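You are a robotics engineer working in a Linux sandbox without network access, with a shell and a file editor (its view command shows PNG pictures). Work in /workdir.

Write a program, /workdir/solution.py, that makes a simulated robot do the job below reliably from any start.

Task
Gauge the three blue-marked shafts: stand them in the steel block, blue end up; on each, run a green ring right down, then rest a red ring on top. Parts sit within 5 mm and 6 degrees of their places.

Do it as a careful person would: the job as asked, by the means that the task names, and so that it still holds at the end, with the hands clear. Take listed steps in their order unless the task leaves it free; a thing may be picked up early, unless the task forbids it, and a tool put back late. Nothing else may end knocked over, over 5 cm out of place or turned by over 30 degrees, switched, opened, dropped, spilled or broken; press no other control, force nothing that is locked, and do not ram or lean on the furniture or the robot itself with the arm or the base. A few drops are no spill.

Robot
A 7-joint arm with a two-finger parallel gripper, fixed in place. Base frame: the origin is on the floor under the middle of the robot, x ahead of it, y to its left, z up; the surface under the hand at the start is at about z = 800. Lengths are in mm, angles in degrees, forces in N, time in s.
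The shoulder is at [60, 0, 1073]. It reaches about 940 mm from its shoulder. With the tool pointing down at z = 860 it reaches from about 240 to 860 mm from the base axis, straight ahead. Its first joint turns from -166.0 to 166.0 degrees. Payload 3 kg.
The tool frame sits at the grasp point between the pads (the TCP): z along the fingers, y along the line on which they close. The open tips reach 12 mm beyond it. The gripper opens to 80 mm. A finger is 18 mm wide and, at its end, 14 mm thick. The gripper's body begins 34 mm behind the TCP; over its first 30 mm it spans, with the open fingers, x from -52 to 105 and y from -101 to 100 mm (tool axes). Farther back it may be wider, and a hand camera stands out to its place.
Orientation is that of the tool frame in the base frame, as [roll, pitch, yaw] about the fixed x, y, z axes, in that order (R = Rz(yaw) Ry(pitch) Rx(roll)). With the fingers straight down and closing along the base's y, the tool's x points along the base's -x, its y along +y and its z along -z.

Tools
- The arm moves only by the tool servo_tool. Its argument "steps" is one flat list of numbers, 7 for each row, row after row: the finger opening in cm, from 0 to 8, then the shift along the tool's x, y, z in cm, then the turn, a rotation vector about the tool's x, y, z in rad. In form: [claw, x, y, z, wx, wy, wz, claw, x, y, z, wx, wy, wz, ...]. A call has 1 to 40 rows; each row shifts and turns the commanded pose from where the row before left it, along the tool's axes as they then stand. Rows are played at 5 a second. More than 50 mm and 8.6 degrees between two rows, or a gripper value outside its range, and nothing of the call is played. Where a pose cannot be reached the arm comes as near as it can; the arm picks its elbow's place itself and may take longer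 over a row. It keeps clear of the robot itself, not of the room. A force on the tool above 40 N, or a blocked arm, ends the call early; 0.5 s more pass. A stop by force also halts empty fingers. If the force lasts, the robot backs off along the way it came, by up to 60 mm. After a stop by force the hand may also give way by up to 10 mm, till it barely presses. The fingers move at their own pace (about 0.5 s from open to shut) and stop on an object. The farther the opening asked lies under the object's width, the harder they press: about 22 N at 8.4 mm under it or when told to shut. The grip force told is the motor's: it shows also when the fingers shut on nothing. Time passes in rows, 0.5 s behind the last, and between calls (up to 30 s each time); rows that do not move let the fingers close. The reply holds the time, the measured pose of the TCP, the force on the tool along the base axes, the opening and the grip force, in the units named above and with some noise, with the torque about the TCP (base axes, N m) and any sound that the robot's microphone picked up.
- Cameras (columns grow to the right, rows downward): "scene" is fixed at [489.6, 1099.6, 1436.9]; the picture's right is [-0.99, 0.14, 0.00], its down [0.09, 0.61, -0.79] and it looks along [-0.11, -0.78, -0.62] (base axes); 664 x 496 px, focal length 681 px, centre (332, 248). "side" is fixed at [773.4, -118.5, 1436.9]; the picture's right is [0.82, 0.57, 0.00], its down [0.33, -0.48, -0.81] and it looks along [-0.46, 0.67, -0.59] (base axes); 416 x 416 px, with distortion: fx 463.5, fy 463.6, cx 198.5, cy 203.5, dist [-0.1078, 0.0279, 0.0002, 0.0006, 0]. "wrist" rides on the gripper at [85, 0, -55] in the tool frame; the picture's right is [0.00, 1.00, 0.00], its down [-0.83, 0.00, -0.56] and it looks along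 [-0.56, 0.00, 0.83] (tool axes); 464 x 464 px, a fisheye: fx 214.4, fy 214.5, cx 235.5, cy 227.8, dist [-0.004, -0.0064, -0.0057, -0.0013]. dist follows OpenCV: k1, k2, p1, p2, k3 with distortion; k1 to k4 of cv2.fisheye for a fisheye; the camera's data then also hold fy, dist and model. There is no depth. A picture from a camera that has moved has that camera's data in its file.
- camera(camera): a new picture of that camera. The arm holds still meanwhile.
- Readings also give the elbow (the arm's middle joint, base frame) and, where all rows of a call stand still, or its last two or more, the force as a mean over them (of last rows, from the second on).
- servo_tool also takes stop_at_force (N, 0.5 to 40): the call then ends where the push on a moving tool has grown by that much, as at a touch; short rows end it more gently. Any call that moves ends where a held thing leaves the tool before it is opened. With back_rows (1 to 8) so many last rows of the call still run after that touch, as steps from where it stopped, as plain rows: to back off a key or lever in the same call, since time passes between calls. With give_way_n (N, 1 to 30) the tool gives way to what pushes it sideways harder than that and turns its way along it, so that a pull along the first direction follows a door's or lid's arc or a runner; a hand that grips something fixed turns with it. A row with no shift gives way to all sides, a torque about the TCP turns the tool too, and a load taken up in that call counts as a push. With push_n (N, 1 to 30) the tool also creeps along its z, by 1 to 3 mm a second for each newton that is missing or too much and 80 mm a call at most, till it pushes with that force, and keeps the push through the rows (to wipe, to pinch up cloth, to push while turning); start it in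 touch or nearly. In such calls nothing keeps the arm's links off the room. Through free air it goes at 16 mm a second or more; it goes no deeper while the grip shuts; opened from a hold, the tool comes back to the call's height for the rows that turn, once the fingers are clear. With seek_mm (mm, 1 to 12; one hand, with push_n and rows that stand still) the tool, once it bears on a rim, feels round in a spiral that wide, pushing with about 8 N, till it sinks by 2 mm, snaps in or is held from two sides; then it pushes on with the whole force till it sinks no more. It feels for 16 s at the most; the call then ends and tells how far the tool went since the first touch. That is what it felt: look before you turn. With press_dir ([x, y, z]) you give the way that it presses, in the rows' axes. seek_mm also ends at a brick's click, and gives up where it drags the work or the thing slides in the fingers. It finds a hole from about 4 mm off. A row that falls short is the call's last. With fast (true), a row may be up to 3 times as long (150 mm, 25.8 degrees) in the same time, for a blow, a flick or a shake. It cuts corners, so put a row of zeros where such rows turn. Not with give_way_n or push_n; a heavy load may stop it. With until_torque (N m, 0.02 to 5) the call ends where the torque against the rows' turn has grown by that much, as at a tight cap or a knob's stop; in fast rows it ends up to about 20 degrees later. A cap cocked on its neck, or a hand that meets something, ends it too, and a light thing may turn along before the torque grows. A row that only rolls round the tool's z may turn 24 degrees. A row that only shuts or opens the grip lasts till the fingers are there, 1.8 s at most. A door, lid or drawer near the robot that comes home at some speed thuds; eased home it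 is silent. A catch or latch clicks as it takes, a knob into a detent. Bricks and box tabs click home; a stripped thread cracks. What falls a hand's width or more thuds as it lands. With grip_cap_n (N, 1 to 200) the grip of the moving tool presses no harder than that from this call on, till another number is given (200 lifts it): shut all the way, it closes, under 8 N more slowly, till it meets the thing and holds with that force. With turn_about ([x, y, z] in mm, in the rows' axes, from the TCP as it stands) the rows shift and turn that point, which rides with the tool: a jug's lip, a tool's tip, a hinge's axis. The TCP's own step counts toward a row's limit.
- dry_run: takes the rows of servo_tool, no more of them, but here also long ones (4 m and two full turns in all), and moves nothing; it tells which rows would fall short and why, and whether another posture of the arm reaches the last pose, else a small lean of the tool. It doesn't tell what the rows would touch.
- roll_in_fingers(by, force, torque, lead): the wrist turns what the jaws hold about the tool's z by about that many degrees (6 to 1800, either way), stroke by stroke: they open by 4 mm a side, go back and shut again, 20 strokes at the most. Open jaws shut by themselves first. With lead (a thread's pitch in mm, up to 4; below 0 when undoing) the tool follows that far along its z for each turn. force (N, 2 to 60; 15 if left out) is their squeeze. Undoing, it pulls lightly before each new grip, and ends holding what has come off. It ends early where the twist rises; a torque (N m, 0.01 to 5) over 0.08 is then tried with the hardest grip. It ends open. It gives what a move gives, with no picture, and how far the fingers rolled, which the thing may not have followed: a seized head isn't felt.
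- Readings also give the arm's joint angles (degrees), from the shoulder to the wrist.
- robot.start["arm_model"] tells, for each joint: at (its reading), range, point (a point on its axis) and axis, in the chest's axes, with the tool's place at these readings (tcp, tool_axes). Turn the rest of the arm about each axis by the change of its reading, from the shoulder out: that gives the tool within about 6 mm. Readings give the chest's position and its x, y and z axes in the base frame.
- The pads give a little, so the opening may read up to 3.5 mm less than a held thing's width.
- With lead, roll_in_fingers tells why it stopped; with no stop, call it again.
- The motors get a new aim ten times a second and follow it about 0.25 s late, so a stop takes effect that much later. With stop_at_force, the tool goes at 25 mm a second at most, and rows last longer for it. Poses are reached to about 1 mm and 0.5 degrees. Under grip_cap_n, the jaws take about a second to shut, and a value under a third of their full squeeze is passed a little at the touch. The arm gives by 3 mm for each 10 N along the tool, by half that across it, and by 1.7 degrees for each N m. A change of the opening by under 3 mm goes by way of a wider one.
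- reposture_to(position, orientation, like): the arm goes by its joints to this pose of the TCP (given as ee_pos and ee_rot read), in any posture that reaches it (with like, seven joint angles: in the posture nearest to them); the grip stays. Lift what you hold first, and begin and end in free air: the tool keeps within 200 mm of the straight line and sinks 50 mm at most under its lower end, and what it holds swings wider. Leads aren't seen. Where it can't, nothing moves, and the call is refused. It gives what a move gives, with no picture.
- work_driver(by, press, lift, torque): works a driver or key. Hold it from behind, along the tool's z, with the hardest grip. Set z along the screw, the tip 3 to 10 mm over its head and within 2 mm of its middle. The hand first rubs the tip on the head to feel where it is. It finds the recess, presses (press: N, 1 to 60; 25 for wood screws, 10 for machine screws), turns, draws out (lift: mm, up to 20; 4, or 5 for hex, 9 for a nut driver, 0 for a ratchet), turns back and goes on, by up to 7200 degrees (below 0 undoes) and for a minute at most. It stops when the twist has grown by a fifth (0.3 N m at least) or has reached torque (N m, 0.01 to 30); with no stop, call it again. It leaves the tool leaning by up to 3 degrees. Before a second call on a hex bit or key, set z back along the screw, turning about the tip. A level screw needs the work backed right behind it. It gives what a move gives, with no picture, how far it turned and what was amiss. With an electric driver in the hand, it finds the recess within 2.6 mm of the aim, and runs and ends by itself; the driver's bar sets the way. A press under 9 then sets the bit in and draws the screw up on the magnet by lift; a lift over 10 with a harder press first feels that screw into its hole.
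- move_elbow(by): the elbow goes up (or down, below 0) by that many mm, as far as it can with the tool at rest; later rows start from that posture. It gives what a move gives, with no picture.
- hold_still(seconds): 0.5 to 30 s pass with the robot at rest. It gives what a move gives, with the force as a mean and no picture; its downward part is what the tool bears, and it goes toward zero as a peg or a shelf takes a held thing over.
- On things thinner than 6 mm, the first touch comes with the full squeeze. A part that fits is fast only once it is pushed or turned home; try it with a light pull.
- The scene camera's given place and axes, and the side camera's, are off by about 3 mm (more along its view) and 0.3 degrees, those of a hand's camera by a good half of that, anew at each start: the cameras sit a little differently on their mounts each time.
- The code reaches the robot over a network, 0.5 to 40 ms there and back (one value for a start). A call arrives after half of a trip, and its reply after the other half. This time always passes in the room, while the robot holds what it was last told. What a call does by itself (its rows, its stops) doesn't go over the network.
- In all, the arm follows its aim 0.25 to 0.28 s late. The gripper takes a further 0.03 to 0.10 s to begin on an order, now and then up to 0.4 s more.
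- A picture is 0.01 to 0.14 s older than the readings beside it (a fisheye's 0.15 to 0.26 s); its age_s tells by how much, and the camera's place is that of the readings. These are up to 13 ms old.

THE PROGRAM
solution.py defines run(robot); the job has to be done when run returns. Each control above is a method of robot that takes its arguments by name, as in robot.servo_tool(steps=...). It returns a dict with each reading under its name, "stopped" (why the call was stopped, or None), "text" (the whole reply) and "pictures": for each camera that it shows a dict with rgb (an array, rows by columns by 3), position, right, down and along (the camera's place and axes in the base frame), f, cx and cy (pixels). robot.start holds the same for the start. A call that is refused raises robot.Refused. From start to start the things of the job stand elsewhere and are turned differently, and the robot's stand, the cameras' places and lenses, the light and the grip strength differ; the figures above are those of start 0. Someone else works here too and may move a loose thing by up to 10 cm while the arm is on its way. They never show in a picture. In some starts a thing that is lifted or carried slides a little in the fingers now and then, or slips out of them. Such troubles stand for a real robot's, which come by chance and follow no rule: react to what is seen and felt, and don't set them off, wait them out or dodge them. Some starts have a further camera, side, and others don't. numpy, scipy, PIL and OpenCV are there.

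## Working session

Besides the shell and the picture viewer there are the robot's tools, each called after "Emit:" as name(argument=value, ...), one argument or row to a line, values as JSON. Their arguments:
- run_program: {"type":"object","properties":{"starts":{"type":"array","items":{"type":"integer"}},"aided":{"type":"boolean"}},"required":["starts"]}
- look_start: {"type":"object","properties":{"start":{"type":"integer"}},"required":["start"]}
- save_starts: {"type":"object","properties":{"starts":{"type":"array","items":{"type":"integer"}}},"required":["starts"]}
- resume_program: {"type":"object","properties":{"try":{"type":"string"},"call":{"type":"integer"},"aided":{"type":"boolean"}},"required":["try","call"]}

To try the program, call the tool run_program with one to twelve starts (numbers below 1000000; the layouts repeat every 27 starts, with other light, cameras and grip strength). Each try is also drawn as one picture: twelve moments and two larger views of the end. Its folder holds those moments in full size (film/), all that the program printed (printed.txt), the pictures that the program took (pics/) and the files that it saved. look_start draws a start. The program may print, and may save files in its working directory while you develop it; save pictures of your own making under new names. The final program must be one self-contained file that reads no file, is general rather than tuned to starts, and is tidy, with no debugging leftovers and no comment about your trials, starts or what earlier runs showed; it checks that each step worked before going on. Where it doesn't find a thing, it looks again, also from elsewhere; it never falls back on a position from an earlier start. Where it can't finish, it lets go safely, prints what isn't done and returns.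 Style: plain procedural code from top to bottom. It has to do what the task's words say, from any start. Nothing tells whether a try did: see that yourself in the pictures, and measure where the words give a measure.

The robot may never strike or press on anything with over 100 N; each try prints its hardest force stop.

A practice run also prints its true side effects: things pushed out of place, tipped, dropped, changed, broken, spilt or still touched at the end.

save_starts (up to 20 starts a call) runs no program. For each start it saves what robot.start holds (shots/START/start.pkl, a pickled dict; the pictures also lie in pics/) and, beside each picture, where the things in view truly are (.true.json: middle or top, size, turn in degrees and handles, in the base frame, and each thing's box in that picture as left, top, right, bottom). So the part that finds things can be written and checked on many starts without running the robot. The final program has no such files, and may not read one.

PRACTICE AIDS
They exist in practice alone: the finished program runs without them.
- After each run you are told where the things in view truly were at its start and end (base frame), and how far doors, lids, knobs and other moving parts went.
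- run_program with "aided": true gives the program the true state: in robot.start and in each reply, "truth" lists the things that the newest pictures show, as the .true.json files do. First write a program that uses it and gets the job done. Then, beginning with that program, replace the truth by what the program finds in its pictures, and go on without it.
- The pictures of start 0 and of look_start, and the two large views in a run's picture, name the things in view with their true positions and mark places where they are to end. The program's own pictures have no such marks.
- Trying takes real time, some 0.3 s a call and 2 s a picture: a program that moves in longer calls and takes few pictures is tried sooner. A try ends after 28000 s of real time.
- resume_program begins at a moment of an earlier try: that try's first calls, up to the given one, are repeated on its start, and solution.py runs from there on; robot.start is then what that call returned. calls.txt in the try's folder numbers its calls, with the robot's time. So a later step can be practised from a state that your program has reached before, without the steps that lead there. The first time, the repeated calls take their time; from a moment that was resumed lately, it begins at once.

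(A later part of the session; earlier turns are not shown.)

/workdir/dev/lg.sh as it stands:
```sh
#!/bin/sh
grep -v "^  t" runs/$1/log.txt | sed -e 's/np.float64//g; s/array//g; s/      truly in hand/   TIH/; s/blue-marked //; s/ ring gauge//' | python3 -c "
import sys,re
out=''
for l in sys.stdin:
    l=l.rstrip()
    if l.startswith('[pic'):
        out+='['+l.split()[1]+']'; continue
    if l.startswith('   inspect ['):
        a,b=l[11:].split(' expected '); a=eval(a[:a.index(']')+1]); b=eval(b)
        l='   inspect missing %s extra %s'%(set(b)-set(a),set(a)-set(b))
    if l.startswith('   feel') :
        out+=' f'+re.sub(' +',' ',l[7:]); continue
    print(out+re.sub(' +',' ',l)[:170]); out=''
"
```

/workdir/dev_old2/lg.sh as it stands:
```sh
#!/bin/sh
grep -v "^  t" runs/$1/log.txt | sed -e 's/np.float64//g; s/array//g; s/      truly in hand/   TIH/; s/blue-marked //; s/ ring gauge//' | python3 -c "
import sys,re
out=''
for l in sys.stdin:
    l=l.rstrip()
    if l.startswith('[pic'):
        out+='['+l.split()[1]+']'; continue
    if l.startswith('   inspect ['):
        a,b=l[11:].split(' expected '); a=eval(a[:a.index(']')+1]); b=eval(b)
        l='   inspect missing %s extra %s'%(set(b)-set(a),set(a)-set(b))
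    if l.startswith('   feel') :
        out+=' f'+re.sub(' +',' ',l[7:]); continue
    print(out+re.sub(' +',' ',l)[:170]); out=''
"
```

View /workdir/v/z.png

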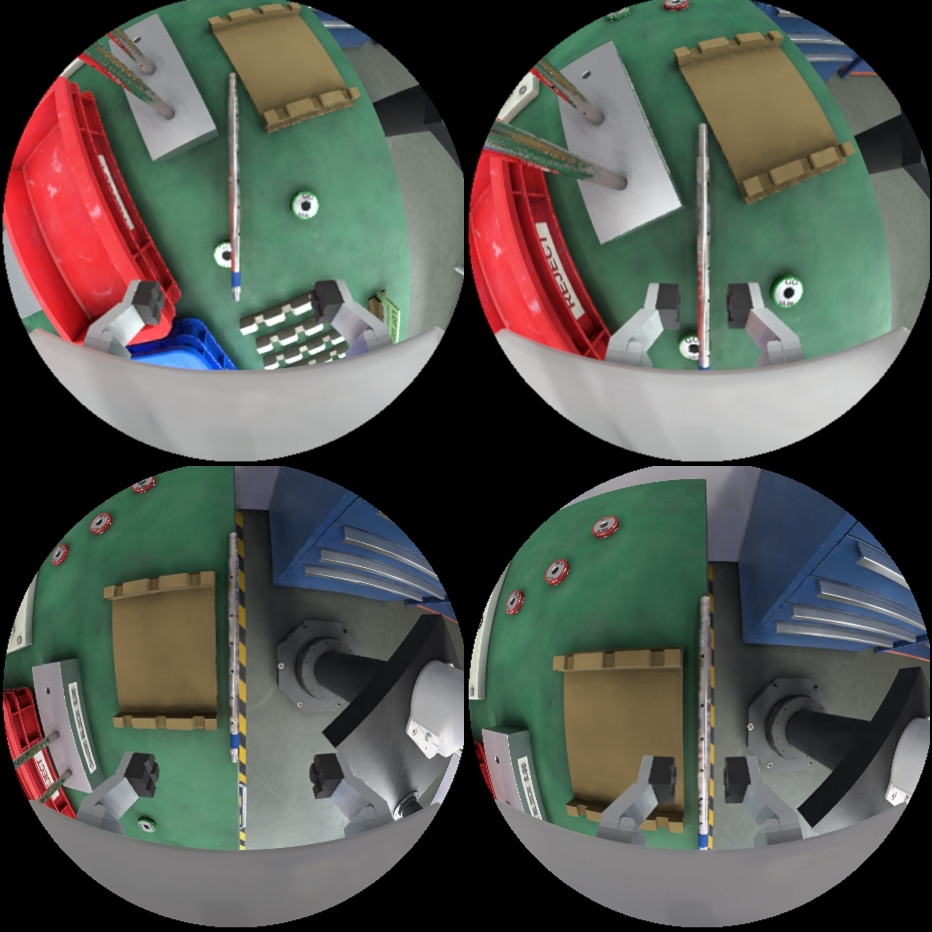

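Emit:
run_program(
  starts=[13501,13503,13505,13507,13509,13511,13513,13515,13517,13519,13521,13523],
  aided=false,
)

```text
start 13501: the program ran to its end; ended at 542 s after 232 calls; force stops 0; side effects: none; picture: runs/037_start13501/film.png
truly, at the start (base frame, mm): blue-marked shaft middle [395.0, 496.0, 821.0], turned -45.0 degrees; blue-marked shaft middle [424.0, 523.0, 821.0], turned -45.0 degrees; blue-marked shaft middle [454.0, 550.0, 821.0], turned -45.0 degrees; green ring gauge middle [410.0, 703.0, 805.0], turned 85.0 degrees; green ring gauge middle [554.0, 398.0, 805.0], turned -11.0 degrees; green ring gauge middle [193.0, 703.0, 805.0], turned -14.0 degrees; red ring gauge middle [664.0, 322.0, 805.0], turned 66.0 degrees; red ring gauge middle [617.0, 441.0, 805.0], turned 80.0 degrees; red ring gauge middle [641.0, 516.0, 805.0], turned -108.0 degrees; long shaft rest middle [424.0, 523.0, 811.0], turned -45.0 degrees
truly, at the end (base frame, mm): blue-marked shaft middle [554.0, 574.0, 933.0], turned -93.0 degrees; blue-marked shaft middle [515.0, 614.0, 933.0], turned -156.0 degrees; blue-marked shaft middle [475.0, 654.0, 933.0], turned 179.0 degrees; green ring gauge middle [554.0, 574.0, 843.0], turned 155.0 degrees; green ring gauge middle [515.0, 614.0, 843.0], turned 0.0 degrees; green ring gauge middle [475.0, 654.0, 843.0], turned -65.0 degrees; red ring gauge middle [476.0, 654.0, 1051.0], turned 94.0 degrees; red ring gauge middle [554.0, 574.0, 1050.0], turned 108.0 degrees; red ring gauge middle [515.0, 614.0, 1051.0], turned -106.0 degrees; long shaft rest middle [424.0, 523.0, 811.0], turned -45.0 degrees; gauge block middle [515.0, 614.0, 819.0], turned -45.0 degrees; reject crate middle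 [573.0, 799.0, 837.0], turned -45.0 degrees; idle roller middle [765.0, 538.0, 850.0], turned to 0.0 degrees (shut 0.0, open 360.0); power key of the roller stand middle [744.0, 518.0, 821.0], slid to -0.0 (shut 0.0, open 2.0); notched comb middle [284.0, 812.0, 811.0], turned -45.0 degrees; driven roller middle [784.0, 558.0, 850.0], turned to 0.0 degrees (shut 0.0, open 360.0)
truly, parts that move: power key of the roller stand slides from 0 (shut) to 2 (open) mm: -0 at the start, -0 to -0 on the way, -0 at the end; idle roller turns from 0 (shut) to 360 (open) degrees: 0 at the start, 0 to 0 on the way, 0 at the end; driven roller turns from 0 (shut) to 360 (open) degrees: 0 at the start, 0 to 0 on the way, 0 at the end; right bench drawer slides from 0 (shut) to 340 (open) mm: 0 at the start, 0 to 0 on the way, 0 at the end

start 13503: the program ran to its end; ended at 563 s after 241 calls; force stops 0; side effects: none; picture: runs/037_start13503/film.png
truly, at the start (base frame, mm): blue-marked shaft middle [357.0, 449.0, 821.0], turned -40.0 degrees; blue-marked shaft middle [385.0, 478.0, 821.0], turned -40.0 degrees; blue-marked shaft middle [412.0, 507.0, 821.0], turned -40.0 degrees; green ring gauge middle [354.0, 666.0, 805.0], turned 143.0 degrees; green ring gauge middle [299.0, 644.0, 805.0], turned 131.0 degrees; green ring gauge middle [266.0, 699.0, 805.0], turned -107.0 degrees; red ring gauge middle [581.0, 473.0, 805.0], turned 105.0 degrees; red ring gauge middle [668.0, 429.0, 805.0], turned -85.0 degrees; red ring gauge middle [599.0, 325.0, 805.0], turned -63.0 degrees
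truly, at the end (base frame, mm): blue-marked shaft middle [519.0, 539.0, 933.0], turned -125.0 degrees; blue-marked shaft middle [480.0, 578.0, 933.0], turned -44.0 degrees; blue-marked shaft middle [440.0, 618.0, 933.0], turned 123.0 degrees; green ring gauge middle [519.0, 539.0, 843.0], turned -146.0 degrees; green ring gauge middle [480.0, 578.0, 843.0], turned 120.0 degrees; green ring gauge middle [439.0, 618.0, 843.0], turned -154.0 degrees; red ring gauge middle [519.0, 539.0, 1051.0], turned 130.0 degrees; red ring gauge middle [480.0, 578.0, 1050.0], turned -103.0 degrees; red ring gauge middle [439.0, 618.0, 1050.0], turned -65.0 degrees; long shaft rest middle [384.0, 478.0, 811.0], turned -40.0 degrees; gauge block middle [479.0, 578.0, 819.0], turned -45.0 degrees; reject crate middle [537.0, 764.0, 837.0], turned -45.0 degrees; idle roller middle [729.0, 503.0, 850.0], turned to 0.0 degrees (shut 0.0, open 360.0); power key of the roller stand middle [709.0, 482.0, 821.0], slid to -0.0 (shut 0.0, open 2.0); notched comb middle [249.0, 776.0, 811.0], turned -45.0 degrees; driven roller middle [748.0, 522.0, 850.0], turned to 0.0 degrees (shut 0.0, open 360.0)
truly, parts that move: idle roller turns from 0 (shut) to 360 (open) degrees: 0 at the start, 0 to 0 on the way, 0 at the end; power key of the roller stand slides from 0 (shut) to 2 (open) mm: -0 at the start, -0 to -0 on the way, -0 at the end; right bench drawer slides from 0 (shut) to 340 (open) mm: 0 at the start, 0 to 0 on the way, 0 at the end; driven roller turns from 0 (shut) to 360 (open) degrees: 0 at the start, 0 to 0 on the way, 0 at the end

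start 13505: the program ran to its end; ended at 572 s after 239 calls; force stops 0; side effects: none; picture: runs/037_start13505/film.png
truly, at the start (base frame, mm): blue-marked shaft middle [477.0, 331.0, 821.0], turned -45.0 degrees; blue-marked shaft middle [507.0, 357.0, 821.0], turned -45.0 degrees; blue-marked shaft middle [536.0, 384.0, 821.0], turned -45.0 degrees; green ring gauge middle [425.0, 512.0, 805.0], turned -168.0 degrees; green ring gauge middle [727.0, 259.0, 805.0], turned 13.0 degrees; green ring gauge middle [484.0, 593.0, 805.0], turned -149.0 degrees; red ring gauge middle [652.0, 231.0, 805.0], turned -113.0 degrees; red ring gauge middle [728.0, 166.0, 805.0], turned 108.0 degrees; red ring gauge middle [743.0, 332.0, 805.0], turned -87.0 degrees; stiff lot tag middle [237.0, 605.0, 834.0], turned -45.0 degrees; tag stand middle [237.0, 605.0, 810.0], turned -45.0 degrees; notched comb middle [356.0, 662.0, 811.0], turned -45.0 degrees
truly, at the end (base frame, mm): blue-marked shaft middle [660.0, 397.0, 933.0], turned -48.0 degrees; blue-marked shaft middle [621.0, 437.0, 933.0], turned 46.0 degrees; blue-marked shaft middle [581.0, 477.0, 933.0], turned 52.0 degrees; green ring gauge middle [581.0, 477.0, 843.0], turned 146.0 degrees; green ring gauge middle [621.0, 438.0, 843.0], turned 30.0 degrees; green ring gauge middle [660.0, 398.0, 843.0], turned -85.0 degrees; red ring gauge middle [661.0, 398.0, 1051.0], turned -70.0 degrees; red ring gauge middle [620.0, 438.0, 1050.0], turned 140.0 degrees; red ring gauge middle [581.0, 476.0, 1050.0], turned -90.0 degrees; long shaft rest middle [506.0, 356.0, 811.0], turned -45.0 degrees; gauge block middle [621.0, 437.0, 819.0], turned -45.0 degrees; reject crate middle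 [679.0, 623.0, 837.0], turned -45.0 degrees; idle roller middle [871.0, 362.0, 850.0], turned to 0.0 degrees (shut 0.0, open 360.0); power key of the roller stand middle [850.0, 341.0, 821.0], slid to -0.0 (shut 0.0, open 2.0); notched comb middle [390.0, 635.0, 811.0], turned -45.0 degrees; driven roller middle [890.0, 381.0, 850.0], turned to 0.0 degrees (shut 0.0, open 360.0)
truly, parts that move: idle roller turns from 0 (shut) to 360 (open) degrees: 0 at the start, 0 to 0 on the way, 0 at the end; power key of the roller stand slides from 0 (shut) to 2 (open) mm: -0 at the start, -0 to -0 on the way, -0 at the end; right bench drawer slides from 0 (shut) to 340 (open) mm: 0 at the start, 0 to 0 on the way, 0 at the end; driven roller turns from 0 (shut) to 360 (open) degrees: 0 at the start, 0 to 0 on the way, 0 at the end; digital scale tare button slides from 0 (shut) to 2 (open) mm: -0 at the start, -0 to -0 on the way, -0 at the end

start 13507: the program ran to its end; ended at 1030 s after 388 calls; force stops 0; side effects: none; picture: runs/037_start13507/film.png
truly, at the start (base frame, mm): blue-marked shaft middle [404.0, 246.0, 821.0], turned -45.0 degrees; blue-marked shaft middle [434.0, 273.0, 821.0], turned -45.0 degrees; blue-marked shaft middle [464.0, 299.0, 821.0], turned -45.0 degrees; green ring gauge middle [352.0, 429.0, 805.0], turned 116.0 degrees; green ring gauge middle [301.0, 498.0, 805.0], turned -39.0 degrees; green ring gauge middle [221.0, 521.0, 805.0], turned 9.0 degrees; red ring gauge middle [627.0, 133.0, 805.0], turned -133.0 degrees; red ring gauge middle [574.0, 320.0, 805.0], turned 33.0 degrees; red ring gauge middle [616.0, 362.0, 805.0], turned -20.0 degrees; gauge block middle [479.0, 437.0, 819.0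], turned -45.0 degrees; long shaft rest middle [434.0, 273.0, 811.0], turned -45.0 degrees; reject crate middle [537.0, 622.0, 837.0], turned -45.0 degrees; notched comb middle [249.0, 635.0, 811.0], turned -45.0 degrees; notched comb middle [215.0, 662.0, 811.0], turned -45.0 degrees; idle roller middle [729.0, 362.0, 850.0], turned to 0.0 degrees (shut 0.0, open 360.0); power key of the roller stand middle [709.0, 341.0, 821.0], slid to -0.0 (shut 0.0, open 2.0)
truly, at the end (base frame, mm): blue-marked shaft middle [519.0, 398.0, 933.0], turned 19.0 degrees; blue-marked shaft middle [480.0, 437.0, 933.0], turned 27.0 degrees; blue-marked shaft middle [440.0, 477.0, 933.0], turned 31.0 degrees; green ring gauge middle [519.0, 398.0, 843.0], turned 155.0 degrees; green ring gauge middle [480.0, 437.0, 843.0], turned -60.0 degrees; green ring gauge middle [440.0, 477.0, 843.0], turned -35.0 degrees; red ring gauge middle [479.0, 437.0, 1050.0], turned -81.0 degrees; red ring gauge middle [519.0, 398.0, 1050.0], turned 74.0 degrees; red ring gauge middle [616.0, 362.0, 805.0], turned -20.0 degrees; gauge block middle [479.0, 437.0, 819.0], turned -45.0 degrees; long shaft rest middle [433.0, 272.0, 811.0], turned -45.0 degrees; reject crate middle [537.0, 622.0, 837.0], turned -45.0 degrees; idle roller middle [729.0, 362.0, 850.0], turned to -0.0 degrees (shut 0.0, open 360.0); power key of the roller stand middle [709.0, 341.0, 821.0], slid to -0.0 (shut 0.0, open 2.0); notched comb middle [249.0, 635.0, 811.0], turned -45.0 degrees; driven roller middle [748.0, 381.0, 850.0], turned to 0.0 degrees (shut 0.0, open 360.0)
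truly, parts that move: idle roller turns from 0 (shut) to 360 (open) degrees: 0 at the start, -1.4 to 2.1 on the way, -0 at the end; power key of the roller stand slides from 0 (shut) to 2 (open) mm: -0 at the start, -0 to -0 on the way, -0 at the end; right bench drawer slides from 0 (shut) to 340 (open) mm: 0 at the start, 0 to 0 on the way, 0 at the end; driven roller turns from 0 (shut) to 360 (open) degrees: 0 at the start, 0 to 0 on the way, 0 at the end; digital scale tare button slides from 0 (shut) to 2 (open) mm: -0 at the start, -0 to -0 on the way, -0 at the end
Setback: something is in the way of the hand
Setback: something is in the way of the hand
Setback: something is in the way of the hand
Setback: something is in the way of the hand
Setback: something is in the way of the hand
Setback: something is in the way of the hand
Setback: something is in the way of the hand
Setback: something is in the way of the hand
Not done: red ring at the left hole

start 13509: the program ran to its end; ended at 623 s after 257 calls; force stops 0; side effects: none; picture: runs/037_start13509/film.png
truly, at the start (base frame, mm): blue-marked shaft middle [412.0, 496.0, 821.0], turned -40.0 degrees; blue-marked shaft middle [439.0, 526.0, 821.0], turned -40.0 degrees; blue-marked shaft middle [466.0, 556.0, 821.0], turned -40.0 degrees; green ring gauge middle [268.0, 608.0, 805.0], turned -120.0 degrees; green ring gauge middle [359.0, 687.0, 805.0], turned -74.0 degrees; green ring gauge middle [373.0, 761.0, 805.0], turned -50.0 degrees; red ring gauge middle [585.0, 434.0, 805.0], turned 113.0 degrees; red ring gauge middle [636.0, 532.0, 805.0], turned -174.0 degrees; red ring gauge middle [687.0, 382.0, 805.0], turned -154.0 degrees; long shaft rest middle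 [439.0, 526.0, 811.0], turned -40.0 degrees
truly, at the end (base frame, mm): blue-marked shaft middle [554.0, 574.0, 933.0], turned -3.0 degrees; blue-marked shaft middle [515.0, 614.0, 933.0], turned 58.0 degrees; blue-marked shaft middle [475.0, 653.0, 933.0], turned -127.0 degrees; green ring gauge middle [475.0, 653.0, 843.0], turned 178.0 degrees; green ring gauge middle [554.0, 574.0, 843.0], turned -60.0 degrees; green ring gauge middle [515.0, 614.0, 843.0], turned -90.0 degrees; red ring gauge middle [554.0, 575.0, 1050.0], turned 141.0 degrees; red ring gauge middle [514.0, 614.0, 1050.0], turned -174.0 degrees; red ring gauge middle [474.0, 654.0, 1050.0], turned -156.0 degrees; long shaft rest middle [438.0, 525.0, 811.0], turned -39.0 degrees; gauge block middle [515.0, 614.0, 819.0], turned -45.0 degrees; reject crate middle [572.0, 799.0, 837.0], turned -45.0 degrees; idle roller middle [765.0, 539.0, 850.0], turned to 0.0 degrees (shut 0.0, open 360.0); power key of the roller stand middle [744.0, 518.0, 821.0], slid to -0.0 (shut 0.0, open 2.0); notched comb middle [284.0, 812.0, 811.0], turned -45.0 degrees; driven roller middle [784.0, 558.0, 850.0], turned to 0.0 degrees (shut 0.0, open 360.0)
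truly, parts that move: power key of the roller stand slides from 0 (shut) to 2 (open) mm: -0 at the start, -0 to -0 on the way, -0 at the end; idle roller turns from 0 (shut) to 360 (open) degrees: 0 at the start, 0 to 0 on the way, 0 at the end; right bench drawer slides from 0 (shut) to 340 (open) mm: 0 at the start, 0 to 0 on the way, 0 at the end; driven roller turns from 0 (shut) to 360 (open) degrees: 0 at the start, 0 to 0 on the way, 0 at the end

start 13511: the program ran to its end; ended at 568 s after 242 calls; force stops 0; side effects: none; picture: runs/037_start13511/film.png
truly, at the start (base frame, mm): blue-marked shaft middle [432.0, 226.0, 821.0], turned -42.0 degrees; blue-marked shaft middle [460.0, 254.0, 821.0], turned -42.0 degrees; blue-marked shaft middle [488.0, 282.0, 821.0], turned -42.0 degrees; green ring gauge middle [340.0, 416.0, 805.0], turned 94.0 degrees; green ring gauge middle [346.0, 508.0, 805.0], turned 153.0 degrees; green ring gauge middle [445.0, 506.0, 805.0], turned 75.0 degrees; red ring gauge middle [675.0, 188.0, 805.0], turned 34.0 degrees; red ring gauge middle [761.0, 146.0, 805.0], turned -150.0 degrees; red ring gauge middle [606.0, 95.0, 805.0], turned 112.0 degrees; long shaft rest middle [460.0, 254.0, 811.0], turned -42.0 degrees; gauge block middle [550.0, 367.0, 819.0], turned -45.0 degrees; power key of the roller stand middle [779.0, 270.0, 821.0], slid to -0.0 (shut 0.0, open 2.0); idle roller middle [800.0, 291.0, 850.0], turned to 0.0 degrees (shut 0.0, open 360.0)
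truly, at the end (base frame, mm): blue-marked shaft middle [590.0, 327.0, 933.0], turned -57.0 degrees; blue-marked shaft middle [550.0, 367.0, 933.0], turned 125.0 degrees; blue-marked shaft middle [511.0, 406.0, 933.0], turned -6.0 degrees; green ring gauge middle [590.0, 327.0, 843.0], turned 124.0 degrees; green ring gauge middle [550.0, 367.0, 843.0], turned 120.0 degrees; green ring gauge middle [511.0, 406.0, 843.0], turned 86.0 degrees; red ring gauge middle [589.0, 327.0, 1050.0], turned 82.0 degrees; red ring gauge middle [511.0, 406.0, 1050.0], turned -129.0 degrees; red ring gauge middle [550.0, 367.0, 1051.0], turned 149.0 degrees; long shaft rest middle [461.0, 255.0, 811.0], turned -42.0 degrees; gauge block middle [550.0, 367.0, 819.0], turned -45.0 degrees; reject crate middle [608.0, 552.0, 837.0], turned -45.0 degrees; idle roller middle [800.0, 291.0, 850.0], turned to 0.0 degrees (shut 0.0, open 360.0); power key of the roller stand middle [779.0, 270.0, 821.0], slid to -0.0 (shut 0.0, open 2.0); notched comb middle [319.0, 564.0, 811.0], turned -45.0 degrees; driven roller middle [819.0, 310.0, 850.0], turned to 0.0 degrees (shut 0.0, open 360.0)
truly, parts that move: power key of the roller stand slides from 0 (shut) to 2 (open) mm: -0 at the start, -0 to -0 on the way, -0 at the end; idle roller turns from 0 (shut) to 360 (open) degrees: 0 at the start, 0 to 0 on the way, 0 at the end; right bench drawer slides from 0 (shut) to 340 (open) mm: 0 at the start, 0 to 0 on the way, 0 at the end; driven roller turns from 0 (shut) to 360 (open) degrees: 0 at the start, 0 to 0 on the way, 0 at the end; digital scale tare button slides from 0 (shut) to 2 (open) mm: -0 at the start, -0 to -0 on the way, -0 at the end

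start 13513: the program ran to its end; ended at 564 s after 242 calls; force stops 0; side effects: none; picture: runs/037_start13513/film.png
truly, at the start (base frame, mm): blue-marked shaft middle [351.0, 453.0, 821.0], turned -47.0 degrees; blue-marked shaft middle [381.0, 479.0, 821.0], turned -47.0 degrees; blue-marked shaft middle [412.0, 505.0, 821.0], turned -47.0 degrees; green ring gauge middle [267.0, 675.0, 805.0], turned -119.0 degrees; green ring gauge middle [220.0, 632.0, 805.0], turned 113.0 degrees; green ring gauge middle [370.0, 679.0, 805.0], turned 165.0 degrees; red ring gauge middle [670.0, 354.0, 805.0], turned -33.0 degrees; red ring gauge middle [288.0, 560.0, 805.0], turned 177.0 degrees; red ring gauge middle [590.0, 448.0, 805.0], turned 173.0 degrees; long shaft rest middle [381.0, 479.0, 811.0], turned -47.0 degrees; gauge block middle [479.0, 579.0, 819.0], turned -45.0 degrees
truly, at the end (base frame, mm): blue-marked shaft middle [519.0, 539.0, 933.0], turned -147.0 degrees; blue-marked shaft middle [479.0, 579.0, 933.0], turned 58.0 degrees; blue-marked shaft middle [439.0, 618.0, 933.0], turned -142.0 degrees; green ring gauge middle [479.0, 579.0, 843.0], turned -150.0 degrees; green ring gauge middle [439.0, 618.0, 843.0], turned 61.0 degrees; green ring gauge middle [519.0, 539.0, 843.0], turned -116.0 degrees; red ring gauge middle [439.0, 619.0, 1050.0], turned -35.0 degrees; red ring gauge middle [519.0, 539.0, 1051.0], turned 138.0 degrees; red ring gauge middle [479.0, 579.0, 1050.0], turned -179.0 degrees; long shaft rest middle [382.0, 480.0, 811.0], turned -46.0 degrees; gauge block middle [479.0, 579.0, 819.0], turned -45.0 degrees; reject crate middle [537.0, 764.0, 837.0], turned -45.0 degrees; idle roller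 middle [729.0, 503.0, 850.0], turned to 0.0 degrees (shut 0.0, open 360.0); power key of the roller stand middle [708.0, 483.0, 821.0], slid to -0.0 (shut 0.0, open 2.0); notched comb middle [249.0, 777.0, 811.0], turned -45.0 degrees; driven roller middle [748.0, 522.0, 850.0], turned to 0.0 degrees (shut 0.0, open 360.0)
truly, parts that move: idle roller turns from 0 (shut) to 360 (open) degrees: 0 at the start, 0 to 0 on the way, 0 at the end; power key of the roller stand slides from 0 (shut) to 2 (open) mm: -0 at the start, -0 to -0 on the way, -0 at the end; driven roller turns from 0 (shut) to 360 (open) degrees: 0 at the start, 0 to 0 on the way, 0 at the end; right bench drawer slides from 0 (shut) to 340 (open) mm: 0 at the start, 0 to 0 on the way, 0 at the end

start 13515: the program ran to its end; ended at 614 s after 258 calls; force stops 0; side effects: none; picture: runs/037_start13515/film.png
truly, at the start (base frame, mm): blue-marked shaft middle [492.0, 249.0, 821.0], turned -45.0 degrees; blue-marked shaft middle [522.0, 276.0, 821.0], turned -45.0 degrees; blue-marked shaft middle [551.0, 303.0, 821.0], turned -45.0 degrees; green ring gauge middle [303.0, 434.0, 805.0], turned 87.0 degrees; green ring gauge middle [482.0, 485.0, 805.0], turned -48.0 degrees; green ring gauge middle [434.0, 573.0, 805.0], turned 118.0 degrees; red ring gauge middle [718.0, 209.0, 805.0], turned 59.0 degrees; red ring gauge middle [675.0, 290.0, 805.0], turned 62.0 degrees; red ring gauge middle [769.0, 231.0, 805.0], turned -133.0 degrees; long shaft rest middle [522.0, 276.0, 811.0], turned -45.0 degrees
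truly, at the end (base frame, mm): blue-marked shaft middle [625.0, 362.0, 933.0], turned -75.0 degrees; blue-marked shaft middle [585.0, 402.0, 933.0], turned -170.0 degrees; blue-marked shaft middle [546.0, 441.0, 933.0], turned -133.0 degrees; green ring gauge middle [546.0, 441.0, 843.0], turned 55.0 degrees; green ring gauge middle [625.0, 362.0, 843.0], turned 34.0 degrees; green ring gauge middle [585.0, 402.0, 843.0], turned 150.0 degrees; red ring gauge middle [625.0, 362.0, 1050.0], turned 106.0 degrees; red ring gauge middle [546.0, 442.0, 1050.0], turned 65.0 degrees; red ring gauge middle [586.0, 402.0, 1050.0], turned -97.0 degrees; long shaft rest middle [522.0, 276.0, 811.0], turned -45.0 degrees; gauge block middle [585.0, 402.0, 819.0], turned -45.0 degrees; reject crate middle [643.0, 587.0, 837.0], turned -45.0 degrees; idle roller middle [835.0, 326.0, 850.0], turned to 0.0 degrees (shut 0.0, open 360.0); power key of the roller stand middle [815.0, 305.0, 821.0], slid to -0.0 (shut 0.0, open 2.0); notched comb middle [355.0, 600.0, 811.0], turned -45.0 degrees; driven roller middle [855.0, 345.0, 850.0], turned to 0.0 degrees (shut 0.0, open 360.0)
truly, parts that move: idle roller turns from 0 (shut) to 360 (open) degrees: 0 at the start, 0 to 0 on the way, 0 at the end; power key of the roller stand slides from 0 (shut) to 2 (open) mm: -0 at the start, -0 to -0 on the way, -0 at the end; right bench drawer slides from 0 (shut) to 340 (open) mm: 0 at the start, 0 to 0 on the way, 0 at the end; driven roller turns from 0 (shut) to 360 (open) degrees: 0 at the start, 0 to 0 on the way, 0 at the end

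start 13517: the program ran to its end; ended at 583 s after 241 calls; force stops 0; side effects: none; picture: runs/037_start13517/film.png
truly, at the start (base frame, mm): blue-marked shaft middle [518.0, -58.0, 821.0], turned -86.0 degrees; blue-marked shaft middle [558.0, -57.0, 821.0], turned -86.0 degrees; blue-marked shaft middle [598.0, -56.0, 821.0], turned -86.0 degrees; green ring gauge middle [692.0, 93.0, 805.0], turned 177.0 degrees; green ring gauge middle [616.0, 129.0, 805.0], turned 132.0 degrees; green ring gauge middle [676.0, 182.0, 805.0], turned 72.0 degrees; red ring gauge middle [714.0, -229.0, 805.0], turned 167.0 degrees; red ring gauge middle [657.0, -270.0, 805.0], turned 12.0 degrees; red ring gauge middle [589.0, -310.0, 805.0], turned -136.0 degrees; stiff lot tag middle [545.0, 310.0, 834.0], turned -90.0 degrees; tag stand middle [545.0, 310.0, 810.0], turned -90.0 degrees; long shaft rest middle [558.0, -57.0, 811.0], turned -86.0 degrees; notched comb middle [675.0, 223.0, 811.0], turned -90.0 degrees; notched comb middle [670.0, 266.0, 811.0], turned -90.0 degrees
truly, at the end (base frame, mm): blue-marked shaft middle [698.0, -136.0, 933.0], turned 30.0 degrees; blue-marked shaft middle [698.0, -80.0, 933.0], turned 93.0 degrees; blue-marked shaft middle [698.0, -24.0, 933.0], turned 15.0 degrees; green ring gauge middle [698.0, -136.0, 843.0], turned -120.0 degrees; green ring gauge middle [698.0, -80.0, 843.0], turned 125.0 degrees; green ring gauge middle [698.0, -24.0, 843.0], turned -20.0 degrees; red ring gauge middle [698.0, -24.0, 1050.0], turned 164.0 degrees; red ring gauge middle [698.0, -136.0, 1051.0], turned 53.0 degrees; red ring gauge middle [698.0, -79.0, 1050.0], turned -108.0 degrees; long shaft rest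 middle [560.0, -57.0, 811.0], turned -86.0 degrees; gauge block middle [698.0, -80.0, 819.0], turned -90.0 degrees; reject crate middle [870.0, 10.0, 837.0], turned -90.0 degrees; idle roller middle [822.0, -310.0, 850.0], turned to 0.0 degrees (shut 0.0, open 360.0); power key of the roller stand middle [792.0, -310.0, 821.0], slid to -0.0 (shut 0.0, open 2.0); notched comb middle [675.0, 223.0, 811.0], turned -90.0 degrees; driven roller middle [848.0, -310.0, 850.0], turned to 0.0 degrees (shut 0.0, open 360.0)
truly, parts that move: idle roller turns from 0 (shut) to 360 (open) degrees: 0 at the start, 0 to 0 on the way, 0 at the end; power key of the roller stand slides from 0 (shut) to 2 (open) mm: -0 at the start, -0 to -0 on the way, -0 at the end; right bench drawer slides from 0 (shut) to 340 (open) mm: 0 at the start, 0 to 0 on the way, 0 at the end; driven roller turns from 0 (shut) to 360 (open) degrees: 0 at the start, 0 to 0 on the way, 0 at the end

start 13519: the program ran to its end; ended at 530 s after 229 calls; force stops 0; side effects: none; picture: runs/037_start13519/film.png
truly, at the start (base frame, mm): blue-marked shaft middle [374.0, 391.0, 821.0], turned -38.0 degrees; blue-marked shaft middle [400.0, 421.0, 821.0], turned -38.0 degrees; blue-marked shaft middle [427.0, 451.0, 821.0], turned -38.0 degrees; green ring gauge middle [244.0, 548.0, 805.0], turned 132.0 degrees; green ring gauge middle [177.0, 567.0, 805.0], turned 90.0 degrees; green ring gauge middle [293.0, 640.0, 805.0], turned -40.0 degrees; red ring gauge middle [596.0, 302.0, 805.0], turned 76.0 degrees; red ring gauge middle [654.0, 360.0, 805.0], turned 152.0 degrees; red ring gauge middle [511.0, 275.0, 805.0], turned 23.0 degrees; long shaft rest middle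 [400.0, 421.0, 811.0], turned -38.0 degrees; gauge block middle [479.0, 508.0, 819.0], turned -45.0 degrees; stiff lot tag middle [95.0, 675.0, 834.0], turned -45.0 degrees; notched comb middle [249.0, 706.0, 811.0], turned -45.0 degrees; tag stand middle [95.0, 675.0, 810.0], turned -45.0 degrees; notched comb middle [215.0, 733.0, 811.0], turned -45.0 degrees; notched comb middle [188.0, 767.0, 811.0], turned -45.0 degrees
truly, at the end (base frame, mm): blue-marked shaft middle [519.0, 468.0, 933.0], turned 42.0 degrees; blue-marked shaft middle [479.0, 508.0, 933.0], turned -30.0 degrees; blue-marked shaft middle [439.0, 547.0, 933.0], turned 151.0 degrees; green ring gauge middle [479.0, 508.0, 843.0], turned 120.0 degrees; green ring gauge middle [439.0, 548.0, 843.0], turned 25.0 degrees; green ring gauge middle [519.0, 469.0, 843.0], turned -25.0 degrees; red ring gauge middle [439.0, 547.0, 1051.0], turned 74.0 degrees; red ring gauge middle [479.0, 509.0, 1050.0], turned 169.0 degrees; red ring gauge middle [519.0, 468.0, 1050.0], turned 59.0 degrees; long shaft rest middle [401.0, 421.0, 811.0], turned -38.0 degrees; gauge block middle [479.0, 508.0, 819.0], turned -45.0 degrees; reject crate middle [537.0, 693.0, 837.0], turned -45.0 degrees; idle roller middle [729.0, 433.0, 850.0], turned to 0.0 degrees (shut 0.0, open 360.0); power key of the roller stand middle [708.0, 412.0, 821.0], slid to -0.0 (shut 0.0, open 2.0); notched comb middle [249.0, 706.0, 811.0], turned -45.0 degrees; driven roller middle [748.0, 452.0, 850.0], turned to 0.0 degrees (shut 0.0, open 360.0)
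truly, parts that move: idle roller turns from 0 (shut) to 360 (open) degrees: 0 at the start, 0 to 0 on the way, 0 at the end; power key of the roller stand slides from 0 (shut) to 2 (open) mm: -0 at the start, -0 to -0 on the way, -0 at the end; right bench drawer slides from 0 (shut) to 340 (open) mm: 0 at the start, 0 to 0 on the way, 0 at the end; driven roller turns from 0 (shut) to 360 (open) degrees: 0 at the start, 0 to 0 on the way, 0 at the end; digital scale tare button slides from 0 (shut) to 2 (open) mm: -0 at the start, -0 to -0 on the way, -0 at the end

start 13521: the program ran to its end; ended at 519 s after 231 calls; force stops 0; side effects: none; picture: runs/037_start13521/film.png
truly, at the start (base frame, mm): blue-marked shaft middle [337.0, 420.0, 821.0], turned -47.0 degrees; blue-marked shaft middle [367.0, 446.0, 821.0], turned -47.0 degrees; blue-marked shaft middle [398.0, 472.0, 821.0], turned -47.0 degrees; green ring gauge middle [541.0, 358.0, 805.0], turned 22.0 degrees; green ring gauge middle [240.0, 569.0, 805.0], turned 9.0 degrees; green ring gauge middle [217.0, 645.0, 805.0], turned -176.0 degrees; red ring gauge middle [534.0, 438.0, 805.0], turned -27.0 degrees; red ring gauge middle [592.0, 294.0, 805.0], turned -8.0 degrees; red ring gauge middle [465.0, 305.0, 805.0], turned 76.0 degrees; long shaft rest middle [367.0, 446.0, 811.0], turned -47.0 degrees; stiff lot tag middle [60.0, 711.0, 834.0], turned -45.0 degrees; tag stand middle [60.0, 711.0, 810.0], turned -45.0 degrees; notched comb middle [214.0, 741.0, 811.0], turned -45.0 degrees
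truly, at the end (base frame, mm): blue-marked shaft middle [484.0, 503.0, 933.0], turned 75.0 degrees; blue-marked shaft middle [444.0, 543.0, 933.0], turned 67.0 degrees; blue-marked shaft middle [404.0, 583.0, 933.0], turned 137.0 degrees; green ring gauge middle [444.0, 543.0, 843.0], turned 30.0 degrees; green ring gauge middle [484.0, 503.0, 843.0], turned 30.0 degrees; green ring gauge middle [404.0, 583.0, 843.0], turned 115.0 degrees; red ring gauge middle [405.0, 583.0, 1050.0], turned -70.0 degrees; red ring gauge middle [445.0, 543.0, 1050.0], turned 10.0 degrees; red ring gauge middle [484.0, 503.0, 1051.0], turned 108.0 degrees; long shaft rest middle [368.0, 446.0, 811.0], turned -47.0 degrees; gauge block middle [444.0, 543.0, 819.0], turned -45.0 degrees; reject crate middle [502.0, 728.0, 837.0], turned -45.0 degrees; idle roller middle [694.0, 468.0, 850.0], turned to 0.0 degrees (shut 0.0, open 360.0); power key of the roller stand middle [673.0, 447.0, 821.0], slid to -0.0 (shut 0.0, open 2.0); notched comb middle [214.0, 741.0, 811.0], turned -45.0 degrees; driven roller middle [713.0, 487.0, 850.0], turned to 0.0 degrees (shut 0.0, open 360.0)
truly, parts that move: idle roller turns from 0 (shut) to 360 (open) degrees: 0 at the start, 0 to 0 on the way, 0 at the end; power key of the roller stand slides from 0 (shut) to 2 (open) mm: -0 at the start, -0 to -0 on the way, -0 at the end; driven roller turns from 0 (shut) to 360 (open) degrees: 0 at the start, 0 to 0 on the way, 0 at the end; right bench drawer slides from 0 (shut) to 340 (open) mm: 0 at the start, 0 to 0 on the way, 0 at the end

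start 13523: the program ran to its end; ended at 560 s after 238 calls; force stops 0; side effects: none; picture: runs/037_start13523/film.png
truly, at the start (base frame, mm): blue-marked shaft middle [393.0, 355.0, 821.0], turned -41.0 degrees; blue-marked shaft middle [421.0, 384.0, 821.0], turned -41.0 degrees; blue-marked shaft middle [449.0, 413.0, 821.0], turned -41.0 degrees; green ring gauge middle [289.0, 526.0, 805.0], turned 41.0 degrees; green ring gauge middle [358.0, 483.0, 805.0], turned 132.0 degrees; green ring gauge middle [365.0, 611.0, 805.0], turned -57.0 degrees; red ring gauge middle [618.0, 340.0, 805.0], turned -5.0 degrees; red ring gauge middle [641.0, 231.0, 805.0], turned 168.0 degrees; red ring gauge middle [666.0, 302.0, 805.0], turned -149.0 degrees; long shaft rest middle [421.0, 384.0, 811.0], turned -41.0 degrees; gauge block middle [515.0, 472.0, 819.0], turned -45.0 degrees; idle roller middle [765.0, 397.0, 850.0], turned to 0.0 degrees (shut 0.0, open 360.0); power key of the roller stand middle [744.0, 376.0, 821.0], slid to -0.0 (shut 0.0, open 2.0)
truly, at the end (base frame, mm): blue-marked shaft middle [554.0, 433.0, 933.0], turned -25.0 degrees; blue-marked shaft middle [515.0, 472.0, 933.0], turned 160.0 degrees; blue-marked shaft middle [475.0, 512.0, 933.0], turned 135.0 degrees; green ring gauge middle [475.0, 512.0, 843.0], turned -2.0 degrees; green ring gauge middle [554.0, 433.0, 843.0], turned -115.0 degrees; green ring gauge middle [514.0, 472.0, 843.0], turned -92.0 degrees; red ring gauge middle [515.0, 472.0, 1051.0], turned 27.0 degrees; red ring gauge middle [475.0, 512.0, 1050.0], turned 174.0 degrees; red ring gauge middle [554.0, 433.0, 1050.0], turned -110.0 degrees; long shaft rest middle [421.0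, 384.0, 811.0], turned -41.0 degrees; gauge block middle [515.0, 472.0, 819.0], turned -45.0 degrees; reject crate middle [573.0, 658.0, 837.0], turned -45.0 degrees; idle roller middle [765.0, 397.0, 850.0], turned to 0.0 degrees (shut 0.0, open 360.0); power key of the roller stand middle [744.0, 376.0, 821.0], slid to -0.0 (shut 0.0, open 2.0); notched comb middle [284.0, 670.0, 811.0], turned -45.0 degrees; driven roller middle [784.0, 416.0, 850.0], turned to 0.0 degrees (shut 0.0, open 360.0)
truly, parts that move: idle roller turns from 0 (shut) to 360 (open) degrees: 0 at the start, 0 to 0 on the way, 0 at the end; power key of the roller stand slides from 0 (shut) to 2 (open) mm: -0 at the start, -0 to -0 on the way, -0 at the end; right bench drawer slides from 0 (shut) to 340 (open) mm: 0 at the start, 0 to 0 on the way, 0 at the end; driven roller turns from 0 (shut) to 360 (open) degrees: 0 at the start, 0 to 0 on the way, 0 at the end
```

```bash
cd /workdir; N=16 python3 dev/odd.py '037*' | cut -c1-150; sh dev/lg.sh 037_start13507 | grep -E "near|ring|Setback|aside|== step red" | cut -c1-190; for r in 036_start88 030_start61; do sh dev/lg.sh $r | grep -E "near|ring|Setback|aside|== step" | head -16| cut -c1-190; done
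```

```text
037_start13501 s2:1 s1:1 s0:1 g0:1 g1:2 g2:1 r0:1 r1:1 r2:1 | ease 0 aside 1 costs [0, 0, 0, 0, 0, 0, 0] let [33, 34, 32]
037_start13503 s2:1 s1T:4 s0:1 g0:2 g1:1 g2:1 r0:2 r1:1 r2:1 | ease 0 aside 1 costs [0, 0, 0, 0, 0, 0, 0] let [34, 34, 33]
037_start13505 s2:2 s1:1 s0:1 g0:1 g1:1 g2:2 r0:1 r1:1 r2:1 | ease 3 aside 1 costs [0, 0, 0, 0, 0, 0, 0] let [34, 36, 36]
037_start13507 s2:3 s1:1 s0:1 g0:1 g1:18 g2:2 r0:1 r1:0 r1:0 r1:1 r2:0 r2:0 r2:0 r2:0 r2:0 r2:0 | ease 4 aside 1 costs [0, 0, 0, 0, 0, 80, 80, 0, 80, 
      t394 c162 follow<run_down<place_ring<gauge_shafts [475.2 432.2 923.3 45. 49.5] gap 30.8 [51, 22, -5, 141, -1, -32, 3] 'row 23 (row 23: joint 6 a
      t398 c165 follow<rise<place_ring<gauge_shafts [433.6 390.7 981.5 45.3 37.1] gap 42.0 [76, 1, -23, 148, 32, -7, -25] "row 10 (row 10: the arm can
      t561 c232 follow<lower_to<take<take_ring [617.5 359.7 842. -29.1 -35.7] gap 41.5 [25, 49, 0, 77, 28, 77, 41] stopped in row 15: the force on the
     Setback: something is in the way of the hand
      t610 c250 shift<lower_to<take<take_ring [619.5 361. 834.1 -14.8 -35.6] gap 41.5 [24, 55, 2, 67, 20, 85, 34] stopped in row 2: the force on the t
     Setback: something is in the way of the hand
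      t720 c293 follow<lower_to<take<take_ring [617.2 359.6 831.6 -69.5 -36. ] gap 42.2 [26, 39, 0, 100, 50, 49, 58] stopped in row 17: the force on t
     Setback: something is in the way of the hand
      t780 c310 follow<lower_to<take<take_ring [618.9 359.7 834.9 -54.6 -35.9] gap 41.9 [25, 42, 0, 92, 42, 59, 52] stopped in row 17: the force on th
     Setback: something is in the way of the hand
      t841 c328 follow<lower_to<take<take_ring [618.5 359. 835.1 135.2 26.7] gap 42.1 [3, 46, 28, 92, 6, 53, -113] stopped in row 17: the force on the
     Setback: something is in the way of the hand
      t903 c348 follow<lower_to<take<take_ring [619. 359.7 836.8 -34.4 -26.9] gap 42.2 [29, 44, -3, 87, 29, 64, 44] stopped in row 16: the force on th
     Setback: something is in the way of the hand
      t964 c366 shift<lower_to<take<take_ring [617. 359.3 831.1 -69.4 -36. ] gap 41.9 [27, 39, -2, 100, 52, 50, 57] stopped in row 3: the force on the
     Setback: something is in the way of the hand
037_start13509 s2:1 s1:2 s0:2 g0:2 g1:2 g2:1 r0:1 r1:1 r2:1 | ease 1 aside 2 costs [1, 5, 0, 0, 0, 0, 0, 0] let [30, 30, 31]
037_start13511 s2:3 s1:1 s0:2 g0:1 g1:5 g2:1 r0:1 r1:1 r2:1 | ease 2 aside 1 costs [0, 0, 0, 0, 0, 0, 0] let [34, 36, 33]
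037_start13513 s2:2 s1:1 s0T:4 g0:1 g1:3 g2:1 r0:1 r1:1 r2:1 | ease 0 aside 1 costs [0, 0, 0, 0, 0, 0, 0] let [33, 35, 34]
037_start13515 s2:1 s1:1 s0:2 g0:3 g1:1 g2:1 r0:1 r1:1 r2:1 | ease 2 aside 2 costs [0, 15, 0, 0, 0, 0, 1, 0] let [32, 34, 35]
037_start13517 s2:1 s1:1 s0:2 g0:1 g1:2 g2:1 r0:1 r1:1 r2:1 | ease 4 aside 1 costs [0, 0, 0, 1, 0, 0, 0] let [36, 39, 30]
      t375 c147 follow<run_down<place_ring<gauge_shafts [692.3 -80.4 883.6 0.1 50.1] gap 31.9 [-32, 35, 25, 132, 1, -33, -19] 'row 30 (row 30: joint 6
037_start13519 s2:2 s1:2 s0:2 g0:5 g1:7 g2:1 r0:1 r1:1 r2:2 | ease 2 aside 0 costs [0, 0, 0, 0, 0, 0] let [35, 32, 34]
037_start13521 s2:2 s1:1 s0:2 g0:1 g1:2 g2:3 r0:1 r1:1 r2:1 | ease 1 aside 0 costs [0, 0, 0, 0, 0, 1] let [35, 34, 33]
037_start13523 s2:1 s1:2 s0:1 g0:1 g1:1 g2:3 r0:1 r1:1 r2:1 | ease 2 aside 1 costs [0, 0, 0, 0, 0, 0, 0] let [35, 36, 34]
[0][1][2][3][4][5][6] near [351.17 429.19 805. ] (([350.37, 429.18, 814.24, 0.71, 5. ]), (0.6000000000000001)) (([351.17, 429.19, 813.5 , 65.71, 0. ]), (0.12))
 near [301.17 497.19 805. ] (([301.17, 497.19, 813.5 , 48.79, 0. ]), (0.08)) (([301.17, 497.19, 813.5 , 58.79, 0. ]), (0.0))
 near [573.17 319.19 805. ] (([572.37, 319.28, 814.24, -5.89, 5. ]), (47.15202615069562)) (([570.65, 319.68, 815.32, -10.89, 14. ]), (14.3652069373968))
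[7][8] ring [573.95 319.53 809.47] 0.029856312975014985
 ring grasp [573.94 319.52 813.5 29.11 0. ] 0.0
[9][10] set aside [263.17 413.19 813.5 57.51 0. ] [(0.0), (0.1860801182205689), (24.785423011925328)] [[263.1745998831704, 413.1934536537504, 805.0], [695.1745998831705, 241.193
[31][32] ring [351.3 429.35 809.4 ] 0.281850566916785
 ring grasp [351.25 429.34 813.5 50.71 0. ] 0.0
[38][39] ring [300.95 497.53 809.87] 0.012970631002663496
 ring grasp [301.1 497.61 813.5 58.82 0. ] 0.0
[45][46][47] ring [221.05 521.17 808.97] 0.06194664557747334
 ring grasp [220.99 521.01 813.5 67.02 0. ] 0.0
== step red 0
[53][54] ring [261.05 410.94 809.23] 0.056677249408238886
 ring grasp [261. 410.86 813.5 57.57 0. ] 0.0
== step red 1
[59][60][61][62][63] ring [615.58 361.72 810.67] 0.120242665283287
 ring grasp [618.7 360.14 816.5 -29.53 -36. ] 80.03405272827791
[64]Setback: something is in the way of the hand
== step red 1
[66][67][68][69][70] ring [615.52 361.85 810.01] 0.15892374973352458
 ring grasp [619.11 361.03 816.5 -14.54 -36. ] 80.51153143639557
[71]Setback: something is in the way of the hand
== step red 1
[73][74][75][76][77] ring [626.66 132.51 810.42] 0.19486140238402017
 ring grasp [626.96 132.56 813.5 -8.06 0. ] 0.16975283578610567
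== step red 2
[82][83][84][85][86] ring [615.31 361.89 808.85] 0.0741573555571199
 ring grasp [616.74 358.17 816.5 -69.55 -36. ] 80.52388562062016
[87]Setback: something is in the way of the hand
== step red 2
[89][90][91][92][93] ring [615.78 361.67 810.54] 0.25141451096040357
 ring grasp [617.84 358.85 816.5 -54.55 -36. ] 81.57773518518279
[94]Setback: something is in the way of the hand
== step red 2
[96][97][98][99][100][101] ring [615.64 361.51 810.62] 0.2644164044797056
 ring grasp [618.11 359.19 816.28 135.45 27. ] 89.99226840918217
[102]Setback: something is in the way of the hand
== step red 2
[104][105][106][107][108][109] ring [615.53 361.67 810.51] 0.168001724018163
 ring grasp [618.44 359.82 816.28 -34.54 -27. ] 99.92399340244609
[110]Setback: something is in the way of the hand
== step red 2
[112][113][114][115][116] ring [615.52 362.39 809.05] 0.1661614702132216
 ring grasp [616.92 358.72 816.5 -69.52 -36. ] 105.53046996114034
[117]Setback: something is in the way of the hand
== step red 2
[119][120][121][122][123][124] ring [615.76 361.22 811.36] 0.20165834735565086
 ring grasp [619.13 360.77 816.5 -14.56 -36. ] 106.89053623344549
[125]Setback: something is in the way of the hand
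Not done: red ring at the left hole
[0][1][2][3][4][5][6] near [350.85 430.52 805. ] (([350.04, 430.51, 814.24, 0.82, 5. ]), (0.6000000000000001)) (([350.85, 430.52, 813.5 , 65.82, 0. ]), (0.12))
 near [299.85 498.52 805. ] (([299.85, 498.52, 813.5 , 48.97, 0. ]), (0.08)) (([299.85, 498.52, 813.5 , 58.97, 0. ]), (0.0))
 near [614.85 363.52 805. ] (([615.87, 359.87, 816.5 , -74.41, -36. ]), (91.80967722582686)) (([613.31, 363.37, 814.76, 5.59, 9. ]), (41.56))
[7][8] ring [615.44 362.88 808.43] 0.041606710003596926
 ring grasp [612.12 360.95 815.69 30.53 18. ] 17.590949332595965
 set aside [660.74 274.76 815.69 52.72 18. ] [(0.96), (0.84), (0.84)] [[662.8488860418145, 277.5226866547497, 805.0], [554.8488860418145, 121.52268665474969, 805.0], [262
[11] near [572.85 320.52 805. ] (([571.73, 318.21, 815.32, 64.23, 14. ]), (5.438520477407411)) (([572.85, 320.52, 813.5 , 29.23, 0. ]), (0.0))
[12][13] ring [573.7 320.39 809.66] 0.02122870954876052
 ring grasp [573.76 320.41 813.5 29.18 0. ] 0.0
 set aside [626.85 209.52 813.5 18.48 0. ] [(0.0), (0.0), (0.0)] [[626.8488860418145, 209.5226866547497, 805.0], [554.8488860418145, 121.52268665474969, 805.0], [262.8488
[20][21][22][23][24][25]== step shaft 2
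== step shaft 1
== step shaft 0
Setback: a move was cut short
== step shaft 0
[47]Setback: something is in the way of the hand
[0][1][2][3][4][5][6] near [('green', ([351., 429., 810.]), (0.0), (0.0)), ('green', ([301., 497., 810.]), (0.5), (0.5)), ('red', ([573., 319., 810.]), (8.9), (1.1)), ('red', ([613., 362., 8
[7][8] ring [573.88 319.87 809.31] 0.10109093054241432
 ring grasp [573.82 319.85 813.2 44.14 0. ] 0.12
 set aside [262.96 413.44 813.2 237.54 0. ] [(6.6), (2.94), (12.98)] [[690.961176078901, 237.44166552080407, 805.0], [262.9611760789009, 413.44166552080407, 805.0], [290.
[11] near [('green', ([351., 429., 810.]), (0.0), (0.0)), ('green', ([301., 497., 810.]), (0.5), (0.5)), ('red', ([614., 361., 810.]), (26.7), (11.0))]
[12][13] ring [615.49 362.07 809.07] 0.07775295669808523
 ring grasp [613.92 361.6 814.46 15.47 9. ] 9.98
[14]Setback: something is in the way of the hand
[15] near [('green', ([351., 429., 810.]), (0.0), (0.0)), ('green', ([301., 496., 810.]), (0.5), (0.5)), ('red', ([613., 361., 810.]), (25.4), (13.1))]
[16][17] ring [615.68 362.43 808.39] 0.03298561174359801
 ring grasp [614.62 360.94 814.46 60.48 9. ] 13.411889877879114
 set aside [689.72 240.6 814.46 34.26 9. ] [(5.48), (12.22), (23.84)] [[690.961176078901, 241.44166552080407, 805.0], [294.9611760789009, 585.441665520804, 805.0], [690.9
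[20] near [('green', ([351., 429., 810.]), (0.0), (0.0)), ('green', ([301., 497., 810.]), (0.5), (0.5))]
== step shaft 2
== step shaft 1
== step shaft 0
```

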